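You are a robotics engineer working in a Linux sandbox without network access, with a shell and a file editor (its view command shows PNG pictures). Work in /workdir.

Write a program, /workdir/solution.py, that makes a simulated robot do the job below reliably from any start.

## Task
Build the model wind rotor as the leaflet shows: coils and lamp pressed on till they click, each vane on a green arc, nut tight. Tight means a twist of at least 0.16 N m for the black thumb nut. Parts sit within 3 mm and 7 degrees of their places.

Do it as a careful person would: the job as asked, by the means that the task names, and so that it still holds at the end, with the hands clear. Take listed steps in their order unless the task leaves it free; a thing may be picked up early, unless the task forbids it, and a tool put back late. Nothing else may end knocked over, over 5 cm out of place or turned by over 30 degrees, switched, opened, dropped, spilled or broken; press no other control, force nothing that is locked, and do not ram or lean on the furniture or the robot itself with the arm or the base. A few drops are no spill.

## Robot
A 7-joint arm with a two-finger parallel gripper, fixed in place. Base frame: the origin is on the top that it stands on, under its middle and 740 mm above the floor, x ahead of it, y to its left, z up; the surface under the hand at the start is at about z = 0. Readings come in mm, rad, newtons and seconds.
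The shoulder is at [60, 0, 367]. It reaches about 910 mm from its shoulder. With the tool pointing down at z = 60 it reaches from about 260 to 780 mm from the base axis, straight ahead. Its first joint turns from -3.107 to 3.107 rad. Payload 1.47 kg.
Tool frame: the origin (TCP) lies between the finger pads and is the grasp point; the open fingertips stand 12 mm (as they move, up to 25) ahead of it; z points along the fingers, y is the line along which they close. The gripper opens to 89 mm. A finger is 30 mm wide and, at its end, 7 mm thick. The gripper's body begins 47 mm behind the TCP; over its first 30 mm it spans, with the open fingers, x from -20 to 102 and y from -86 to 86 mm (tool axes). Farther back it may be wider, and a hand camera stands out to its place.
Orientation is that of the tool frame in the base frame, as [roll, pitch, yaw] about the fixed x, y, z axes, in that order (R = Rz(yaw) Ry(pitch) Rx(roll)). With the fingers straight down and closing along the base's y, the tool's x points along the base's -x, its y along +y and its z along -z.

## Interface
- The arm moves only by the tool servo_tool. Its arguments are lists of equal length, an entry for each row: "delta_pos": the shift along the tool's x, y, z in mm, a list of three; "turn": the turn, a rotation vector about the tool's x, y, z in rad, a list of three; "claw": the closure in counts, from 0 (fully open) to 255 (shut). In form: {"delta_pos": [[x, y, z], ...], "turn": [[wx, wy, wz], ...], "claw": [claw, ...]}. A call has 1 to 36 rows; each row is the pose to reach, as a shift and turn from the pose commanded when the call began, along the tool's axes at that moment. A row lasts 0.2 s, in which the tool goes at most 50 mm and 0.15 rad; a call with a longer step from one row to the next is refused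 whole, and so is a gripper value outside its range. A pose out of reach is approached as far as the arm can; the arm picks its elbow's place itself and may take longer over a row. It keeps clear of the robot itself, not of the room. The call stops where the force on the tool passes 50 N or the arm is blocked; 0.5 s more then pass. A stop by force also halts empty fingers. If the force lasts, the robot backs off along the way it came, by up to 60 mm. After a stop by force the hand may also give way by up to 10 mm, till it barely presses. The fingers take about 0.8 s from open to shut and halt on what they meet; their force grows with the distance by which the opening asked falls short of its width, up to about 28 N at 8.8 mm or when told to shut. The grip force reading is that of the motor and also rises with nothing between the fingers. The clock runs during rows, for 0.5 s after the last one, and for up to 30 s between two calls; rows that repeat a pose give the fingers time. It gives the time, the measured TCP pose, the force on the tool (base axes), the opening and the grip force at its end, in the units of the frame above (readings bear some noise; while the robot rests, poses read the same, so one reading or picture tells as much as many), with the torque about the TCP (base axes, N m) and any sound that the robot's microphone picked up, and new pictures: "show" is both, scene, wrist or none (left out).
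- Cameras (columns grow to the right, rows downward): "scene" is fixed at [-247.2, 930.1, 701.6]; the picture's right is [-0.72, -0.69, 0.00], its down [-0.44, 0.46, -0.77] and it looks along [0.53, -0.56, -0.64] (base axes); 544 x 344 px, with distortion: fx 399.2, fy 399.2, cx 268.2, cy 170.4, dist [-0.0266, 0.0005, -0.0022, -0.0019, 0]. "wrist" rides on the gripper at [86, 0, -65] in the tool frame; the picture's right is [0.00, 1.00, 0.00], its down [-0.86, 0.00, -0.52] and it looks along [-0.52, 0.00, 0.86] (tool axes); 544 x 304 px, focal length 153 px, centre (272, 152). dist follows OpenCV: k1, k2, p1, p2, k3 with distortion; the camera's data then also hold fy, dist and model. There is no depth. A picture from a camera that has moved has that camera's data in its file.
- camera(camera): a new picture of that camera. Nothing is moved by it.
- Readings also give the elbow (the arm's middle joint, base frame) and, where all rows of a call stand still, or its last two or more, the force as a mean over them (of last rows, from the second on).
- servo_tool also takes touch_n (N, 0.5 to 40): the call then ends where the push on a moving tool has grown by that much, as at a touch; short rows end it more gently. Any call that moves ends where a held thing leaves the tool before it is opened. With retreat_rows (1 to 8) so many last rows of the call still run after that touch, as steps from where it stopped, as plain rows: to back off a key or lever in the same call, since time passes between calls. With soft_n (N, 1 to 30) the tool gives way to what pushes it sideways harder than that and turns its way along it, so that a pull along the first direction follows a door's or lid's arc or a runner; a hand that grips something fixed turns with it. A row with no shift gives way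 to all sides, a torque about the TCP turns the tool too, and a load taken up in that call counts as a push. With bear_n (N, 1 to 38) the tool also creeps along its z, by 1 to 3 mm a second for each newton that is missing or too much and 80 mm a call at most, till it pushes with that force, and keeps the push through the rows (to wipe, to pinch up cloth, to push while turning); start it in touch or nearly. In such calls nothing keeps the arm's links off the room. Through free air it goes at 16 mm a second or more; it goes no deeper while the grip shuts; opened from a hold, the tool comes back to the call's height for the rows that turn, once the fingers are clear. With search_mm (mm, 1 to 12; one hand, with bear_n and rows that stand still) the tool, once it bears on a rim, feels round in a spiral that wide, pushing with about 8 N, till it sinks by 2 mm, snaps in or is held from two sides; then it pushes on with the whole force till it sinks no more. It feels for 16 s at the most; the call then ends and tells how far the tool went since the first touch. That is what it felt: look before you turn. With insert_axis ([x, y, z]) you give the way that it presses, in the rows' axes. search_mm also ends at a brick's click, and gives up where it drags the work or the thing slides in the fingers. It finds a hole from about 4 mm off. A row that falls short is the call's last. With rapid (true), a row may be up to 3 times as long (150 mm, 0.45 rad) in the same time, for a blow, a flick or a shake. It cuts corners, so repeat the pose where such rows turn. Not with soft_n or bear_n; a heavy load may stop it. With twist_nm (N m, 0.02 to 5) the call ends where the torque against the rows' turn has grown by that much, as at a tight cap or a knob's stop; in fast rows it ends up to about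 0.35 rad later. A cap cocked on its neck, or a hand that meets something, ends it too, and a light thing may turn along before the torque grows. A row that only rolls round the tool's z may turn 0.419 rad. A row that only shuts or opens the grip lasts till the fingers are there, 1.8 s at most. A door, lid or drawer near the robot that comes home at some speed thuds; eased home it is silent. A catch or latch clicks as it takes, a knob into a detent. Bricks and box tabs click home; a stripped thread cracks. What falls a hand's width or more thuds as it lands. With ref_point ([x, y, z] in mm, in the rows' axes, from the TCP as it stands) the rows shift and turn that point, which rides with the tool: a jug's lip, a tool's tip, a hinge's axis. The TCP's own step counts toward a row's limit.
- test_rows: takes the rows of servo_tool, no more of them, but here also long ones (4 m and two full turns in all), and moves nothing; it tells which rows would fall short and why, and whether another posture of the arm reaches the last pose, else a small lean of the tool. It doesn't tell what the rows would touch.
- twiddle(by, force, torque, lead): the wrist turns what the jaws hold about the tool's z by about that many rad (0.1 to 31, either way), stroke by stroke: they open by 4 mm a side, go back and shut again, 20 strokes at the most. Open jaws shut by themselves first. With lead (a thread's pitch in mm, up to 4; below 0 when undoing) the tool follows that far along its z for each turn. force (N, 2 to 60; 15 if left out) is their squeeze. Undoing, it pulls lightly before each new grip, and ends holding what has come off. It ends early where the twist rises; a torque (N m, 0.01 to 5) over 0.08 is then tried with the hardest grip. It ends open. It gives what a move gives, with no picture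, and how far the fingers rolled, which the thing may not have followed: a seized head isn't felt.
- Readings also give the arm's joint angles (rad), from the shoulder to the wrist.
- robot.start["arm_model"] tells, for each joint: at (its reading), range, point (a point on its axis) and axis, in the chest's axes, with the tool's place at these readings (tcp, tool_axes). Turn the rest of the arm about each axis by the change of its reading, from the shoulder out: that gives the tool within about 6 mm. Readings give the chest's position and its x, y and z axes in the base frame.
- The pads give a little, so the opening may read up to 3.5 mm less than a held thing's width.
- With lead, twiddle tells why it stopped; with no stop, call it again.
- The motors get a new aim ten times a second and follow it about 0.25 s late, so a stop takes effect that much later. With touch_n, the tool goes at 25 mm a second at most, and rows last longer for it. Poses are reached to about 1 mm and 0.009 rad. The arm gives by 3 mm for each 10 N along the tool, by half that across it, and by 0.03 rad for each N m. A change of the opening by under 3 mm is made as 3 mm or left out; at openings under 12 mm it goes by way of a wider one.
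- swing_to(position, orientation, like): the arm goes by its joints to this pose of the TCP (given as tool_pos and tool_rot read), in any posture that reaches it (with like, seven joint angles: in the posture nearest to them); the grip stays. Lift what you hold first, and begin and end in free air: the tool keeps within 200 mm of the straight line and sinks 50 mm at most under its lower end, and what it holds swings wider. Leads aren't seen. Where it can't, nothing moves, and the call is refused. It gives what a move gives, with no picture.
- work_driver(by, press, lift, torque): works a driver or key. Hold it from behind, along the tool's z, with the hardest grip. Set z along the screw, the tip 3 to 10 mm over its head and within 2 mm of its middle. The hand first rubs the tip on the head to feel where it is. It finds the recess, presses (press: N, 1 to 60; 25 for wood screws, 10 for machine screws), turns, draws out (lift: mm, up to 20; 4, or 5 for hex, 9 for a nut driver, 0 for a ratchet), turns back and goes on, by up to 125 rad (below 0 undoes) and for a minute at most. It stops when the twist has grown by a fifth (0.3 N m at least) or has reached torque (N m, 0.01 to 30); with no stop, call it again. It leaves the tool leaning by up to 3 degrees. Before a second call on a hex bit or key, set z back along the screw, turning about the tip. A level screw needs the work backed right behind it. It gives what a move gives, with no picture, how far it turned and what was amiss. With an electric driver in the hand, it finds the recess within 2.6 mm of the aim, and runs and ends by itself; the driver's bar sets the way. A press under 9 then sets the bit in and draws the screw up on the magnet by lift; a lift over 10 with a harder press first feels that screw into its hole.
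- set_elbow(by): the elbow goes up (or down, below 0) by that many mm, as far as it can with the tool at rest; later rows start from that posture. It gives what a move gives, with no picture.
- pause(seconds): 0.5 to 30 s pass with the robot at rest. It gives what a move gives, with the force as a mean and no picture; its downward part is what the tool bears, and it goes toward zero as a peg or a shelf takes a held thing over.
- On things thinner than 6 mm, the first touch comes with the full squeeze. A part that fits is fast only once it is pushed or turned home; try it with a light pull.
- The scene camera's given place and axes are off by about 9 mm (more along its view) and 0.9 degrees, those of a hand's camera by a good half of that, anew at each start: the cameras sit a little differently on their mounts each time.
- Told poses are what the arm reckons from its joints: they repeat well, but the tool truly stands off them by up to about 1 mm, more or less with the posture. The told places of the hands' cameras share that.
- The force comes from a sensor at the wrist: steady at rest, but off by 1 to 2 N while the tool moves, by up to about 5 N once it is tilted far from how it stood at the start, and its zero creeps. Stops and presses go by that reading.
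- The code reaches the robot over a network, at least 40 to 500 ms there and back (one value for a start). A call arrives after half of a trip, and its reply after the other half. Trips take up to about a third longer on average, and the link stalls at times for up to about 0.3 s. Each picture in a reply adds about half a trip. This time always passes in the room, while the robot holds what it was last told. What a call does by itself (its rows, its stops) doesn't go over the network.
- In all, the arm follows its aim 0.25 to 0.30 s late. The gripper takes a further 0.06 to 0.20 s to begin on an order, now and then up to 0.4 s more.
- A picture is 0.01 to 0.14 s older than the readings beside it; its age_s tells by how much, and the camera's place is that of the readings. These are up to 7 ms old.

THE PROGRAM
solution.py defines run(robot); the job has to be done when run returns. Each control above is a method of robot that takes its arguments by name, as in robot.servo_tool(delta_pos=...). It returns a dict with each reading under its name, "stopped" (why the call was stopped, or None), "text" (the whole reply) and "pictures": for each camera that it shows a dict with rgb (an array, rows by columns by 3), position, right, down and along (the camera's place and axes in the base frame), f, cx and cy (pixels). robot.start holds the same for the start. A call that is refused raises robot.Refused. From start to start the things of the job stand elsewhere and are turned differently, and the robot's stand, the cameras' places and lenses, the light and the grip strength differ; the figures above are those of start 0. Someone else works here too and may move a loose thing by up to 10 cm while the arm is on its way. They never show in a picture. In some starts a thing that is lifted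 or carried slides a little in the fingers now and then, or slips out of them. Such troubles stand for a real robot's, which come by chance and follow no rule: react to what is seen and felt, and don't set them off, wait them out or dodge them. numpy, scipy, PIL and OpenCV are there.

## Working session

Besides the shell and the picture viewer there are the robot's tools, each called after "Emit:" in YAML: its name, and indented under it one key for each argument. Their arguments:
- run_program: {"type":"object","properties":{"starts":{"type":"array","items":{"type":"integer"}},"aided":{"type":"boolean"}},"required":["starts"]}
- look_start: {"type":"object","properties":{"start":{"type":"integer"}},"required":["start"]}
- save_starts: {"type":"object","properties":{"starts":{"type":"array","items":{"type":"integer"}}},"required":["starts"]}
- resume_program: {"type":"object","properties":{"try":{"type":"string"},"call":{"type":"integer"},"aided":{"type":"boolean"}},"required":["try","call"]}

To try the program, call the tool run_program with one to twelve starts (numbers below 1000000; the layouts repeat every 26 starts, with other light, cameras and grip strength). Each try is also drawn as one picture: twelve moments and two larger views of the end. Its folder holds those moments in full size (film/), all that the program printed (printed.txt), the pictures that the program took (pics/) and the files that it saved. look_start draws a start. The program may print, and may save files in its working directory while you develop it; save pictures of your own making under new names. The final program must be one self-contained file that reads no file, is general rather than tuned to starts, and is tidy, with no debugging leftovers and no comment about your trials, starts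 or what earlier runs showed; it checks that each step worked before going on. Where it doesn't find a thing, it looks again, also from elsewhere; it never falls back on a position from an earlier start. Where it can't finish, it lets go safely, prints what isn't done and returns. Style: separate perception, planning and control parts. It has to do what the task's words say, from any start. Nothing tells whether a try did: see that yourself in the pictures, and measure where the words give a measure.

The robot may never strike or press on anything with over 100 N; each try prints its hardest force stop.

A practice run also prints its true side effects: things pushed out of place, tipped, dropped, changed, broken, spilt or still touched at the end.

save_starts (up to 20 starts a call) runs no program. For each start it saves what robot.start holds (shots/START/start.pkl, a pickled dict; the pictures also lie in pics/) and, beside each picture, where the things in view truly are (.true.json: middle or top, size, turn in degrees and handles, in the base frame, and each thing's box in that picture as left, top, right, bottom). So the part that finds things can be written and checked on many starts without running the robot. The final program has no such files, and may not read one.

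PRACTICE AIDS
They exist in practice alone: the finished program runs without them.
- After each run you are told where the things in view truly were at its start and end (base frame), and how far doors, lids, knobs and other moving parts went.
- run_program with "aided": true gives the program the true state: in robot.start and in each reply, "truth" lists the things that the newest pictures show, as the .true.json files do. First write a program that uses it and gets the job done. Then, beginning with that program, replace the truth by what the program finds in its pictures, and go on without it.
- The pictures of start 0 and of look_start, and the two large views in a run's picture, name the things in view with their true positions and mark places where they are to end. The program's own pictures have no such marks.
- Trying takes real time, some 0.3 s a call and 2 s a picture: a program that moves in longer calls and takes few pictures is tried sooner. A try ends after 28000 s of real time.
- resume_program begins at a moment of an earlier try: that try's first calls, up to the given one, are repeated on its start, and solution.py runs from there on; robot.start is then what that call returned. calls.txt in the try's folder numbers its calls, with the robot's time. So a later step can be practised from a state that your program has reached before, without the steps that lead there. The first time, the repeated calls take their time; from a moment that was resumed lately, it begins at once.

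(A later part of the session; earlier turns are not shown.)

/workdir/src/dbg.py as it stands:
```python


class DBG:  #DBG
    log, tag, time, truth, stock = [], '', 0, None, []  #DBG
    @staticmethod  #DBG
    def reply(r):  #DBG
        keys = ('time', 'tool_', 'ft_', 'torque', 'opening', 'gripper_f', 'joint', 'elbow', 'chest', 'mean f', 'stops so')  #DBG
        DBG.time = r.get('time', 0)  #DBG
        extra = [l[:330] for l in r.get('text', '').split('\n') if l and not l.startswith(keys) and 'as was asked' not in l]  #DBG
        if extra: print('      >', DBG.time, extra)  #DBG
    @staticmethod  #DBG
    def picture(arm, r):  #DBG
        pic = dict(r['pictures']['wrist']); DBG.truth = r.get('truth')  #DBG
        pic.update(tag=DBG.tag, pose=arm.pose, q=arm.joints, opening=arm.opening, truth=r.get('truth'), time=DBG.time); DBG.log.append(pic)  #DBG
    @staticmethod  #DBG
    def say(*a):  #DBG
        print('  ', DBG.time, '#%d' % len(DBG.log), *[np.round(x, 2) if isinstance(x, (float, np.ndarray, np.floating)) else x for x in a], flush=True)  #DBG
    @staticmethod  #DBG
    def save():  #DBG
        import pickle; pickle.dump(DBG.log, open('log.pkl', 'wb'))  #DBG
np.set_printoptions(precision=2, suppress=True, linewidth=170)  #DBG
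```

View /workdir/v/a.png

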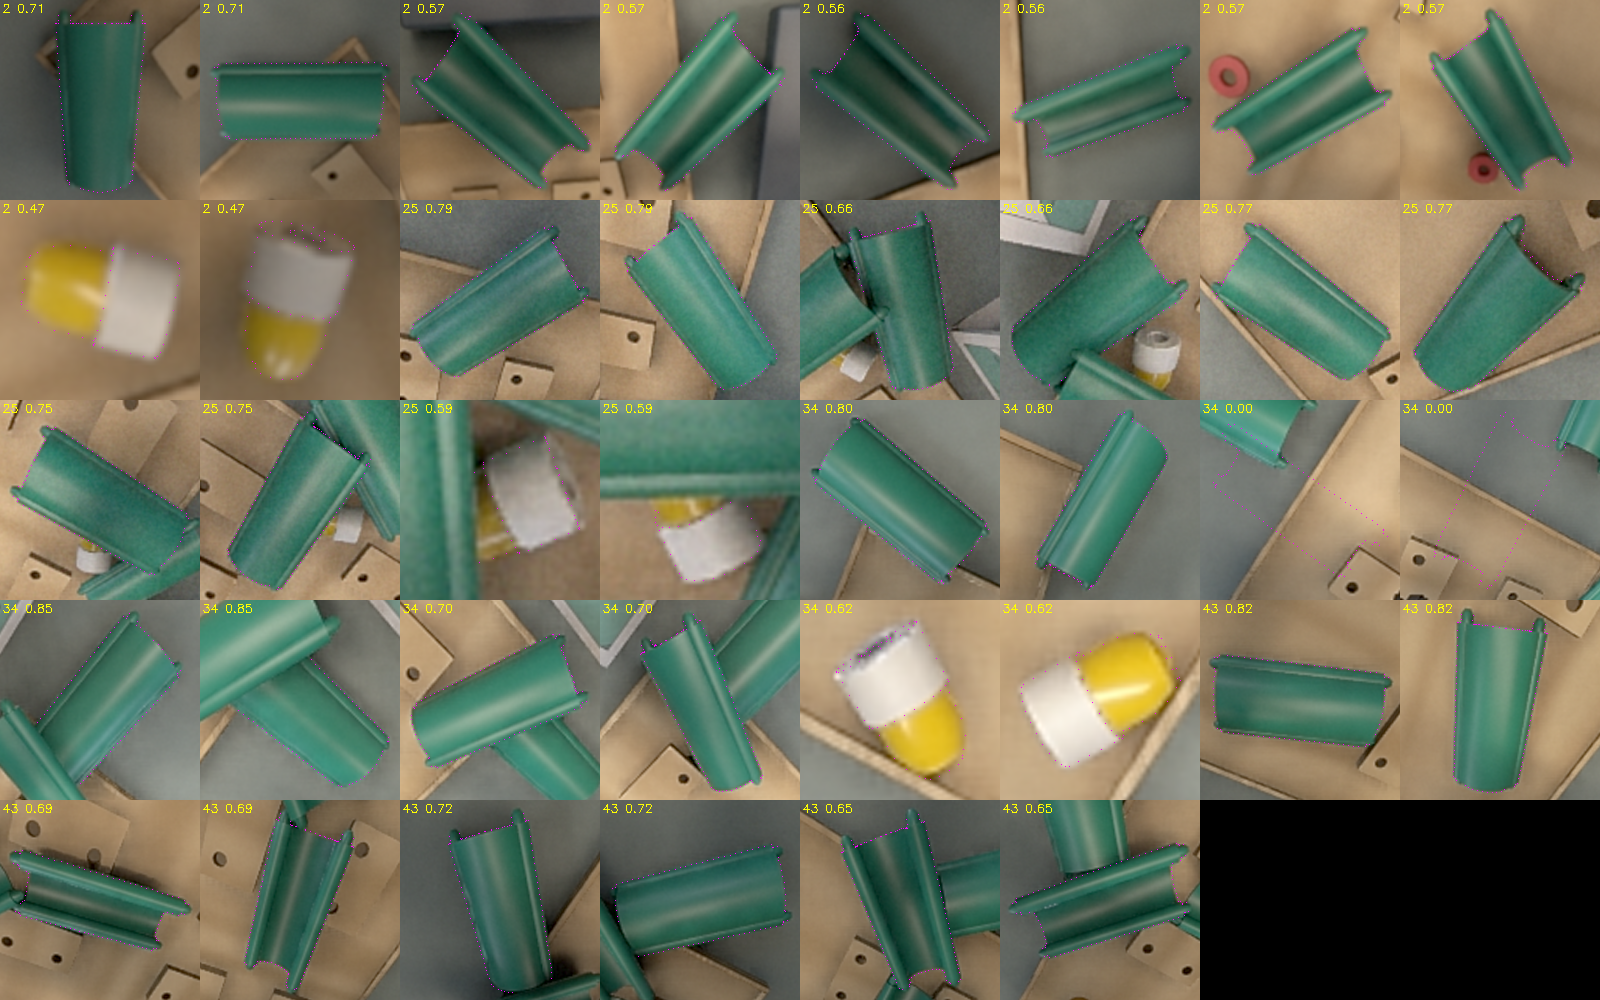

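```bash
cd /workdir && cat build.sh && wc -l src/*.py && cat src/a_geometry.py
```

```text
Stand (same in base frame at all starts): x -125..145, y -125..215, z 60..100; pole (-85,170) r32. Shelf: underside z~650, front edge 80 in front of leaflet foot.
## Design
a_geometry, b_parts (Shape models), c_perception (View, Chart=top-down multi-view map + template match, contour fit), d_planning (analytic IK j3=0, clearance, route), e_control (Arm), f_task. Lines with '#DBG' are stripped for the final build.
Looks with vertical tool (wide FOV), pre-grasp picture verifies, in-hand picture detects slides. Lamp: tilted grasp straight onto its pin, release, press w/ shut fingers. relocate() when no feasible grasp.
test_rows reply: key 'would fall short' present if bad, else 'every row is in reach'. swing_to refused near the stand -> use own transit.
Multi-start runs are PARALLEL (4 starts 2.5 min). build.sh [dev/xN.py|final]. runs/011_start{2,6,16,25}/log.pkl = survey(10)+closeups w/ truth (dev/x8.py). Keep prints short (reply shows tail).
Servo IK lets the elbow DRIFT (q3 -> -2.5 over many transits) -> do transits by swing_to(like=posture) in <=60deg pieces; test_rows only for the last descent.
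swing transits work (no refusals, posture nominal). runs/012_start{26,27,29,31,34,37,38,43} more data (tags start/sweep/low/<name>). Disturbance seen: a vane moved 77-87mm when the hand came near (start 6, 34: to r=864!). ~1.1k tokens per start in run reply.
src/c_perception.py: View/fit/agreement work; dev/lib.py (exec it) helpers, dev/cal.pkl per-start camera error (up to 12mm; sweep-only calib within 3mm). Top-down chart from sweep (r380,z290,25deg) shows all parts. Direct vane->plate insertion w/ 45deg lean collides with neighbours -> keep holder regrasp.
#!/bin/bash
# build.sh dev/xN.py : experiment;  build.sh : debug build;  build.sh final
cd /workdir
L="src/a_geometry.py src/dbg.py src/b_parts.py $(ls src/c*.py 2>/dev/null) src/d_planning.py src/e_control.py"
if [ "$1" = final ]; then cat ${L/src\/dbg.py/} src/f_task.py | grep -v '#DBG' > solution.py
elif [ -n "$1" ]; then cat $L "$@" > solution.py
else cat $L src/f_task.py > solution.py; fi
python3 -c "import solution" && wc -l solution.py
  176 src/a_geometry.py
  202 src/b_parts.py
  164 src/c_perception.py
  210 src/c_search.py
  111 src/d_planning.py
   21 src/dbg.py
   99 src/e_control.py
  983 total
import functools
import itertools
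import math

import cv2
import numpy as np
from scipy import ndimage
from scipy.optimize import linear_sum_assignment
from scipy.spatial.transform import Rotation

# ======================================================================================
# Geometry (mm and rad; a pose is a 4 x 4 matrix)
# ======================================================================================

EX, EY, EZ = np.eye(3)
DEG = math.pi / 180


def norm(v):
    return np.linalg.norm(v, axis=-1)


def unit(v):
    v = np.asarray(v, float)
    return v / np.maximum(norm(v), 1e-12)[..., None]


def wrap(angle, period=2 * math.pi):
    return (angle + period / 2) % period - period / 2


def heading(angle):
    return np.stack([np.cos(angle), np.sin(angle), np.zeros_like(angle)], -1)


def azimuth(v):
    return math.atan2(v[1], v[0])


def angle_between(a, b):
    return math.acos(np.clip(unit(a) @ unit(b), -1, 1))


def rotation(vector):
    return cv2.Rodrigues(np.asarray(vector, float))[0]


def rotvec(matrix):
    return Rotation.from_matrix(matrix[:3, :3]).as_rotvec()


def axes_from(z, x):
    z = unit(z)
    x = unit(x - z * (z @ x))
    return np.column_stack([x, np.cross(z, x), z])


def make_pose(position=(0, 0, 0), axes=None):
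    pose = np.eye(4)
    pose[:3, 3] = position
    if axes is not None:
        pose[:3, :3] = axes[:3, :3]
    return pose


def flat_pose(position, yaw=0.0):
    return make_pose(position, rotation(EZ * yaw))


def spin(vector):
    return make_pose(axes=rotation(vector))


def inverse(pose):
    return make_pose(-pose[:3, :3].T @ pose[:3, 3], pose[:3, :3].T)


def carry(pose, points):
    return np.asarray(points, float) @ pose[:3, :3].T + pose[:3, 3]


def place_of(pose):
    return pose[:3, 3].copy()


def yaw_of(pose):
    return azimuth(pose[:3, 0])


def shifted(pose, shift):
    return make_pose(pose[:3, 3] + shift, pose)


def turned(pose, vector, about):
    turn = rotation(vector)
    return make_pose(about + turn @ (pose[:3, 3] - about), turn @ pose[:3, :3])


def at_height(point, z):
    return np.array([point[0], point[1], z], float)


def apart(a, b):
    """Distance between points as seen from above."""
    return norm(np.asarray(a)[..., :2] - np.asarray(b)[..., :2])


def blend(a, b, share):
    turn = rotation(rotvec(b[:3, :3] @ a[:3, :3].T) * share)
    return make_pose(a[:3, 3] + (b[:3, 3] - a[:3, 3]) * share, turn @ a[:3, :3])


def difference(a, b):
    """How far apart two poses are, in mm and in rad."""
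    return norm(a[:3, 3] - b[:3, 3]), math.acos(np.clip(((a[:3, :3] * b[:3, :3]).sum() - 1) / 2, -1, 1))


def steps(a, b, length, turn):
    """Poses on the straight way from a to b, without a."""
    shift, angle = difference(a, b)
    count = max(1, math.ceil(max(shift / length, angle / turn)))
    return [blend(a, b, (k + 1) / count) for k in range(count)]


class Box:
    """A solid block."""

    def __init__(self, low, high, frame=np.eye(4)):
        self.low, self.high = np.minimum(low, high) * 1.0, np.maximum(low, high) * 1.0
        self.frame, self.into = frame, inverse(frame)

    def skeleton(self):
        ends, points = list(zip(self.low, self.high)), []
        for axis, (low, high) in enumerate(ends):
            along = np.linspace(low, high, min(10, 2 + int((high - low) / 6)))
            points += itertools.product(*ends[:axis], along, *ends[axis + 1:])
        return carry(self.frame, np.unique(points, axis=0))

    def hides(self, points, eye, skin):
        start = carry(self.into, points)
        way = carry(self.into, eye) - start + 1e-9
        a, b = (self.low + skin - start) / way, (self.high - skin - start) / way
        return np.minimum(a, b).max(1).clip(0) < np.maximum(a, b).min(1).clip(None, 1)

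    def distance(self, points):
        local = carry(self.into, points)
        out = np.maximum(self.low - local, local - self.high)
        return norm(out.clip(0)) + out.max(-1).clip(None, 0)


class Rod:
    """A solid cylinder along z."""

    def __init__(self, radius, low, high, at=(0, 0)):
        self.radius, self.low, self.high, self.at = radius, low, high, np.array(at[:2], float)

    def skeleton(self):
        around = np.linspace(0, 2 * math.pi, int(np.clip(self.radius, 3, 32)), endpoint=False)
        levels = np.linspace(self.low, self.high, min(20, 2 + int((self.high - self.low) / 10)))
        return np.concatenate([heading(around) * self.radius + at_height(self.at, z) for z in levels])

    def hides(self, points, eye, skin):
        start, way = points[:, :2] - self.at, eye - points + 1e-9
        a, b = (way[:, :2] ** 2).sum(1), (start * way[:, :2]).sum(1)
        root = np.sqrt((b * b - a * ((start ** 2).sum(1) - (self.radius - skin) ** 2)).clip(0))
        low = (self.low + skin - points[:, 2]) / way[:, 2]
        high = (self.high - skin - points[:, 2]) / way[:, 2]
        enter = np.maximum((-b - root) / a, np.minimum(low, high)).clip(0)
        return enter < np.minimum((root - b) / a, np.maximum(low, high)).clip(None, 1)

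    def distance(self, points):
        z = points[..., 2]
        out = np.stack([apart(points, self.at) - self.radius, np.maximum(self.low - z, z - self.high)], -1)
        return norm(out.clip(0)) + out.max(-1).clip(None, 0)
```

```bash
cd /workdir && cat src/b_parts.py && cat src/dbg.py
```

```text
# ======================================================================================
# Models of the kit's parts, the furniture and the hand
# ======================================================================================

ANY, DARK, LIGHT, GREEN = range(4)  # what tells the inner side of an edge from the outer


class Edge:
    """A crease or a printed line: points, their tangents and the ways that lead outward."""

    def __init__(self, points, tangents, outward, cue):
        self.rows, self.cue = np.stack(np.broadcast_arrays(points, tangents, outward), 1), cue

    def seen_from(self, eye):
        return self.rows


class Flank:
    """The outlines of a cone with foot and head at (radius, z), where its normal's y exceeds facing."""

    def __init__(self, foot, head, at=(0, 0), cue=ANY, facing=-2.0):
        foot, head = np.array(foot, float), np.array(head, float)
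        self.profile = foot + np.outer(shares(norm(head - foot) / 3), head - foot)
        self.slope, self.at, self.cue, self.facing = unit(head - foot), at_height(at, 0), cue, facing

    def seen_from(self, eye):
        eye = eye - self.at
        (radius, z), (dr, dz) = self.profile[0], self.slope
        cosine = (radius * dz - (z - eye[2]) * dr) / (dz * max(norm(eye[:2]), 1e-6))
        sides = [np.zeros((0, 3, 3))]
        for sign in (-1, 1) if abs(cosine) < 1 else ():
            out = heading(azimuth(eye) + sign * math.acos(cosine))
            points = self.at + np.outer(self.profile[:, 0], out) + np.outer(self.profile[:, 1], EZ)
            if out[1] > self.facing:
                sides.append(np.stack(np.broadcast_arrays(points, out * dr + EZ * dz, out * dz - EZ * dr), 1))
        return np.concatenate(sides)


def shares(count):
    count = max(2, int(count))
    return (np.arange(count) + 0.5) / count


def circle(radius, z, at=(0, 0), cue=ANY):
    out = heading(2 * math.pi * shares(np.clip(2.4 * radius, 12, 72)))
    return Edge(out * radius + at_height(at, z), np.cross(EZ, out), out, cue)


def line(a, b, outward, cue=ANY):
    a, b = np.array(a, float), np.array(b, float)
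    return Edge(a + np.outer(shares(min(norm(b - a) / 2.5, 30)), b - a), unit(b - a), outward, cue)


def rectangle(x, y, z, cue=ANY):
    return [edge for s in (1, -1) for edge in (line((s * x, 2 - y, z), (s * x, y - 2, z), s * EX, cue),
                                               line((2 - x, s * y, z), (x - 2, s * y, z), s * EY, cue))]


class Shape:
    """The solids that a thing is made of and the edges that it shows, in its own frame."""

    def __init__(self, name, solids, edges=()):
        self.name, self.solids, self.edges = name, solids, edges
        self.points = np.concatenate([solid.skeleton() for solid in solids])
        self.bounds = Box(self.points.min(0), self.points.max(0))
        self.middle = (self.bounds.low + self.bounds.high) / 2
        self.size = norm(self.points - self.middle).max()
        self.radius, self.height = norm(self.points[:, :2]).max(), self.bounds.high[2]

    def hides(self, points, eye, skin=0.25):
        return np.any([solid.hides(points, eye, skin) for solid in self.solids], 0)

    def distance(self, points, limit):
        points = points[np.all((points > self.bounds.low - limit) & (points < self.bounds.high + limit), 1)]
        return min([limit] + [solid.distance(points).min() for solid in self.solids if len(points)])


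class Thing:
    """A shape at a pose."""

    def __init__(self, shape, pose):
        self.shape, self.pose = shape, pose

    @property
    def middle(self):
        return carry(self.pose, self.shape.middle)

    @property
    def upright(self):
        return abs(self.pose[2, 2]) > 0.9

    def gap(self, other, limit):
        """The least distance to another thing, or the limit if that is less."""
        mine = inverse(other.pose) @ self.pose
        if other.shape.bounds.distance(carry(mine, self.shape.middle)) > self.shape.size + limit:
            return limit
        limit = other.shape.distance(carry(mine, self.shape.points), limit)
        return self.shape.distance(carry(inverse(mine), other.shape.points), limit) if limit > 0 else limit


def ring(name, radius, height, bore):
    edges = [circle(radius, height), circle(bore, height), circle(radius, 0), circle(bore, 0),
             Flank((radius, 1), (radius, height - 1))]
    return Shape(name, [Rod(radius, 0, height)], edges)


def plate_holes():
    return [circle(3.15, PLATE, heading(k * math.pi / 2) * (SLOT + s * POST)) for k in range(4) for s in (1, -1)]


def base_shape():
    solids = [Box((-100, -75, 0), (100, 75, BASE_TOP)), Rod(3.8, BASE_TOP, SHAFT_TOP)]
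    edges = rectangle(100, 75, BASE_TOP - 2) + [Flank((3.8, BASE_TOP + 3), (3.8, SHAFT_TOP - 3)), circle(3.1, SHAFT_TOP)]
    for pin in COIL_PINS + [LAMP_PIN]:
        solids.append(Rod(3, BASE_TOP, PIN_TOP, pin))
        edges.append(Flank((3.3, BASE_TOP + 1), (3.0, PIN_TOP - 3), pin))
    return Shape("base", solids, edges)


def vane_shape():
    """Two posts with a pin at each end, and a bent wall between them that bulges toward y."""
    bend, centre = 18.0, np.array([0, VANE_APEX - 18.0, 0])
    solids = [Box((bend - 2.2, -4, -VANE_END), (bend - 0.3, 4, VANE_END), flat_pose(centre, math.pi / 2 + angle))
              for angle in np.linspace(-0.92, 0.92, 5)]
    edges = [Flank((bend, 2 - VANE_END), (bend, VANE_END - 2), centre, GREEN, facing=0.35)]
    wall, around = heading(math.pi / 2 + np.linspace(-1.1, 1.1, 14)), heading(2 * math.pi * shares(10))
    for end, radius in itertools.product((EZ, -EZ), (bend, bend - 2)):
        edges.append(Edge(centre + wall * radius + end * VANE_END, np.cross(EZ, wall), end, GREEN))
    for post in (POST * EX, -POST * EX):
        solids += [Rod(POST_RADIUS, -VANE_END, VANE_END, post), Rod(2.5, -VANE_TIP, VANE_TIP, post)]
        edges.append(Flank((POST_RADIUS, 2 - VANE_END), (POST_RADIUS, VANE_END - 2), post, GREEN))
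        for s in (1, -1):
            edges.append(Edge(post + around * POST_RADIUS + s * EZ * VANE_END, np.cross(EZ, around), s * EZ, GREEN))
            edges.append(Flank((2.7, s * (VANE_END + 2.2) - 2), (2.7, s * (VANE_END + 2.2) + 2), post, GREEN))
    return Shape("vane", solids, edges)


def board_shape(name, holders):
    x, y = 135, 155.3
    solids = [Box((-x, -y, 0), (x, y, BOARD_TOP))]
    for s in (1, -1):
        solids += [Box((s * x, -y, 0), (s * (x - 3.8), y, 10)), Box((-x, s * y, 0), (x, s * (y - 3.8), 10))]
    solids += [Box((-28.3, -10.2, -9), (28.3, 22.3, 0), make_pose(holder)) for holder in holders]
    holes = [circle(3.4, holder[2], holder + s * POST * EX, DARK) for holder in holders for s in (1, -1)]
    return Shape(name, solids, rectangle(x, y, 10) + holes)


def leaflet_shape():
    """A card that leans back from its foot, toward y."""
    face = make_pose((0, 0, 5.7), rotation(EX * 60.3 * DEG))
    edges = [line(*carry(face, [(s * 211, 5, 0), (s * 211, 150, 0)]), s * EX, LIGHT) for s in (1, -1)]
    edges.append(line(*carry(face, [(-205, 0, 0), (205, 0, 0)]), -EY, LIGHT))
    return Shape("leaflet", [Box((-211, 0, -6), (211, 301, 0), face)], edges)


def finger_tip(opening):
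    """How far ahead of the TCP the fingers end."""
    return math.sqrt(55 ** 2 - (opening / 2 - 8.9) ** 2) - 29.5


@functools.lru_cache(maxsize=None)
def hand_shape(opening, whole=True):
    """The whole hand, or what its own camera sees of it."""
    half, tip = opening / 2, finger_tip(opening)
    solids = [Box((-20, -50, -125), (30, 50, -47))]
    if whole:
        solids += [Rod(44, -250, -125), Box((-57, -16, -116), (-20, 16, -80)),
                   Box((73, -15, -97), (102, 15, -62)), Box((30, -15, -130), (90, 15, -90))]
    for s in (1, -1):
        solids += [Box((-15, s * half, tip - 10), (15, s * (half + 7), tip)),
                   Box((-15, s * half, tip - 40), (15, s * (half + 13), tip - 10)),
                   Box((-15, s * (half + 2), tip - 58), (15, s * (half + 26), tip - 40)),
                   Box((-15, s * (half + 2), -95), (15, s * (half + 42), tip - 58))]
    return Shape("hand", solids)


BASE_TOP, PIN_TOP, SHAFT_TOP, BOARD_TOP, PLATE = 22.0, 35.0, 185.0, 6.0, 6.0
SLOT, POST, POST_RADIUS, VANE_APEX, VANE_END, VANE_TIP = 46.0, 17.0, 4.4, 15.2, 43.0, 48.6
COIL_PINS = [np.array([26.3 * a, 26.3 * b, BASE_TOP]) for a in (1, -1) for b in (1, -1)]
LAMP_PIN = np.array([80.6, -56.2, BASE_TOP])
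HOLDERS = [np.array([x, y, 14.7]) for x in (60, -60) for y in (25, 95)]

BASE, VANE = base_shape(), vane_shape()
COIL, BEARING, TUBE = ring("coil", 12.9, 18, 4.9), ring("bearing", 10.8, 21, 4.75), ring("spacer tube", 8.8, 71, 4.5)
COLLAR, NUT = ring("collar", 10.8, 9, 4.7), ring("thumb nut", 14.8, 15, 4.25)
LAMP = Shape("lamp", [Rod(10.7, 0, 14.5), Rod(9.2, 14.5, 25.5), Rod(5.4, 25.5, 32)],
             [circle(10.7, 0), circle(4, 0), circle(10.7, 14.5), circle(5.4, 32), Flank((10.7, 1), (10.7, 14)),
              Flank((9.6, 15.5), (9.2, 25.5)), Flank((9.2, 26), (5.4, 32))])
DISC = Shape("magnet disc", [Rod(52, 0, 8), Box((-11.1, -11.1, 8), (11.1, 11.1, 28))],
             [circle(52, 8), circle(4.2, 28)] + rectangle(11.1, 11.1, 28)
             + [circle(9.4, 8.6, heading((k + 0.5) * math.pi / 4) * 37) for k in range(8)])
WHITE_PLATE = Shape("white plate", [Rod(72, 0, PLATE), Box((-15.9, -15.9, PLATE), (15.9, 15.9, 18))],
                    [circle(72.3, PLATE)] + rectangle(15.9, 15.9, 18) + rectangle(11.4, 11.4, 18) + plate_holes())
GREEN_PLATE = Shape("green plate", [Rod(72, 0, PLATE), Rod(13.8, PLATE, 18)],
                    [circle(72, PLATE), circle(13.8, 18), circle(4.45, 18)] + plate_holes())
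VANE_BOARD, DISC_BOARD = board_shape("vane board", HOLDERS), board_shape("disc board", [])
LEAFLET = leaflet_shape()
WALL = Shape("wall", [Box((-900, 180, 0), (900, 600, 600))])  # in the leaflet's frame
TABLE = Shape("table", [Box((-2000, -2000, -100), (2000, 2000, 0))])
STAND = Shape("robot's stand", [Box((-125, -125, 0), (145, 215, 100)), Rod(32, 100, 900, (-85, 170))])


class DBG:  #DBG
    log, tag, time, truth, stock = [], '', 0, None, []  #DBG
    @staticmethod  #DBG
    def reply(r):  #DBG
        keys = ('time', 'tool_', 'ft_', 'torque', 'opening', 'gripper_f', 'joint', 'elbow', 'chest', 'mean f', 'stops so')  #DBG
        DBG.time = r.get('time', 0)  #DBG
        extra = [l[:330] for l in r.get('text', '').split('\n') if l and not l.startswith(keys) and 'as was asked' not in l]  #DBG
        if extra: print('      >', DBG.time, extra)  #DBG
    @staticmethod  #DBG
    def picture(arm, r):  #DBG
        pic = dict(r['pictures']['wrist']); DBG.truth = r.get('truth')  #DBG
        pic.update(tag=DBG.tag, pose=arm.pose, q=arm.joints, opening=arm.opening, truth=r.get('truth'), time=DBG.time); DBG.log.append(pic)  #DBG
    @staticmethod  #DBG
    def say(*a):  #DBG
        print('  ', DBG.time, '#%d' % len(DBG.log), *[np.round(x, 2) if isinstance(x, (float, np.ndarray, np.floating)) else x for x in a], flush=True)  #DBG
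    @staticmethod  #DBG
    def save():  #DBG
        import pickle; pickle.dump(DBG.log, open('log.pkl', 'wb'))  #DBG
np.set_printoptions(precision=2, suppress=True, linewidth=170)  #DBG
```

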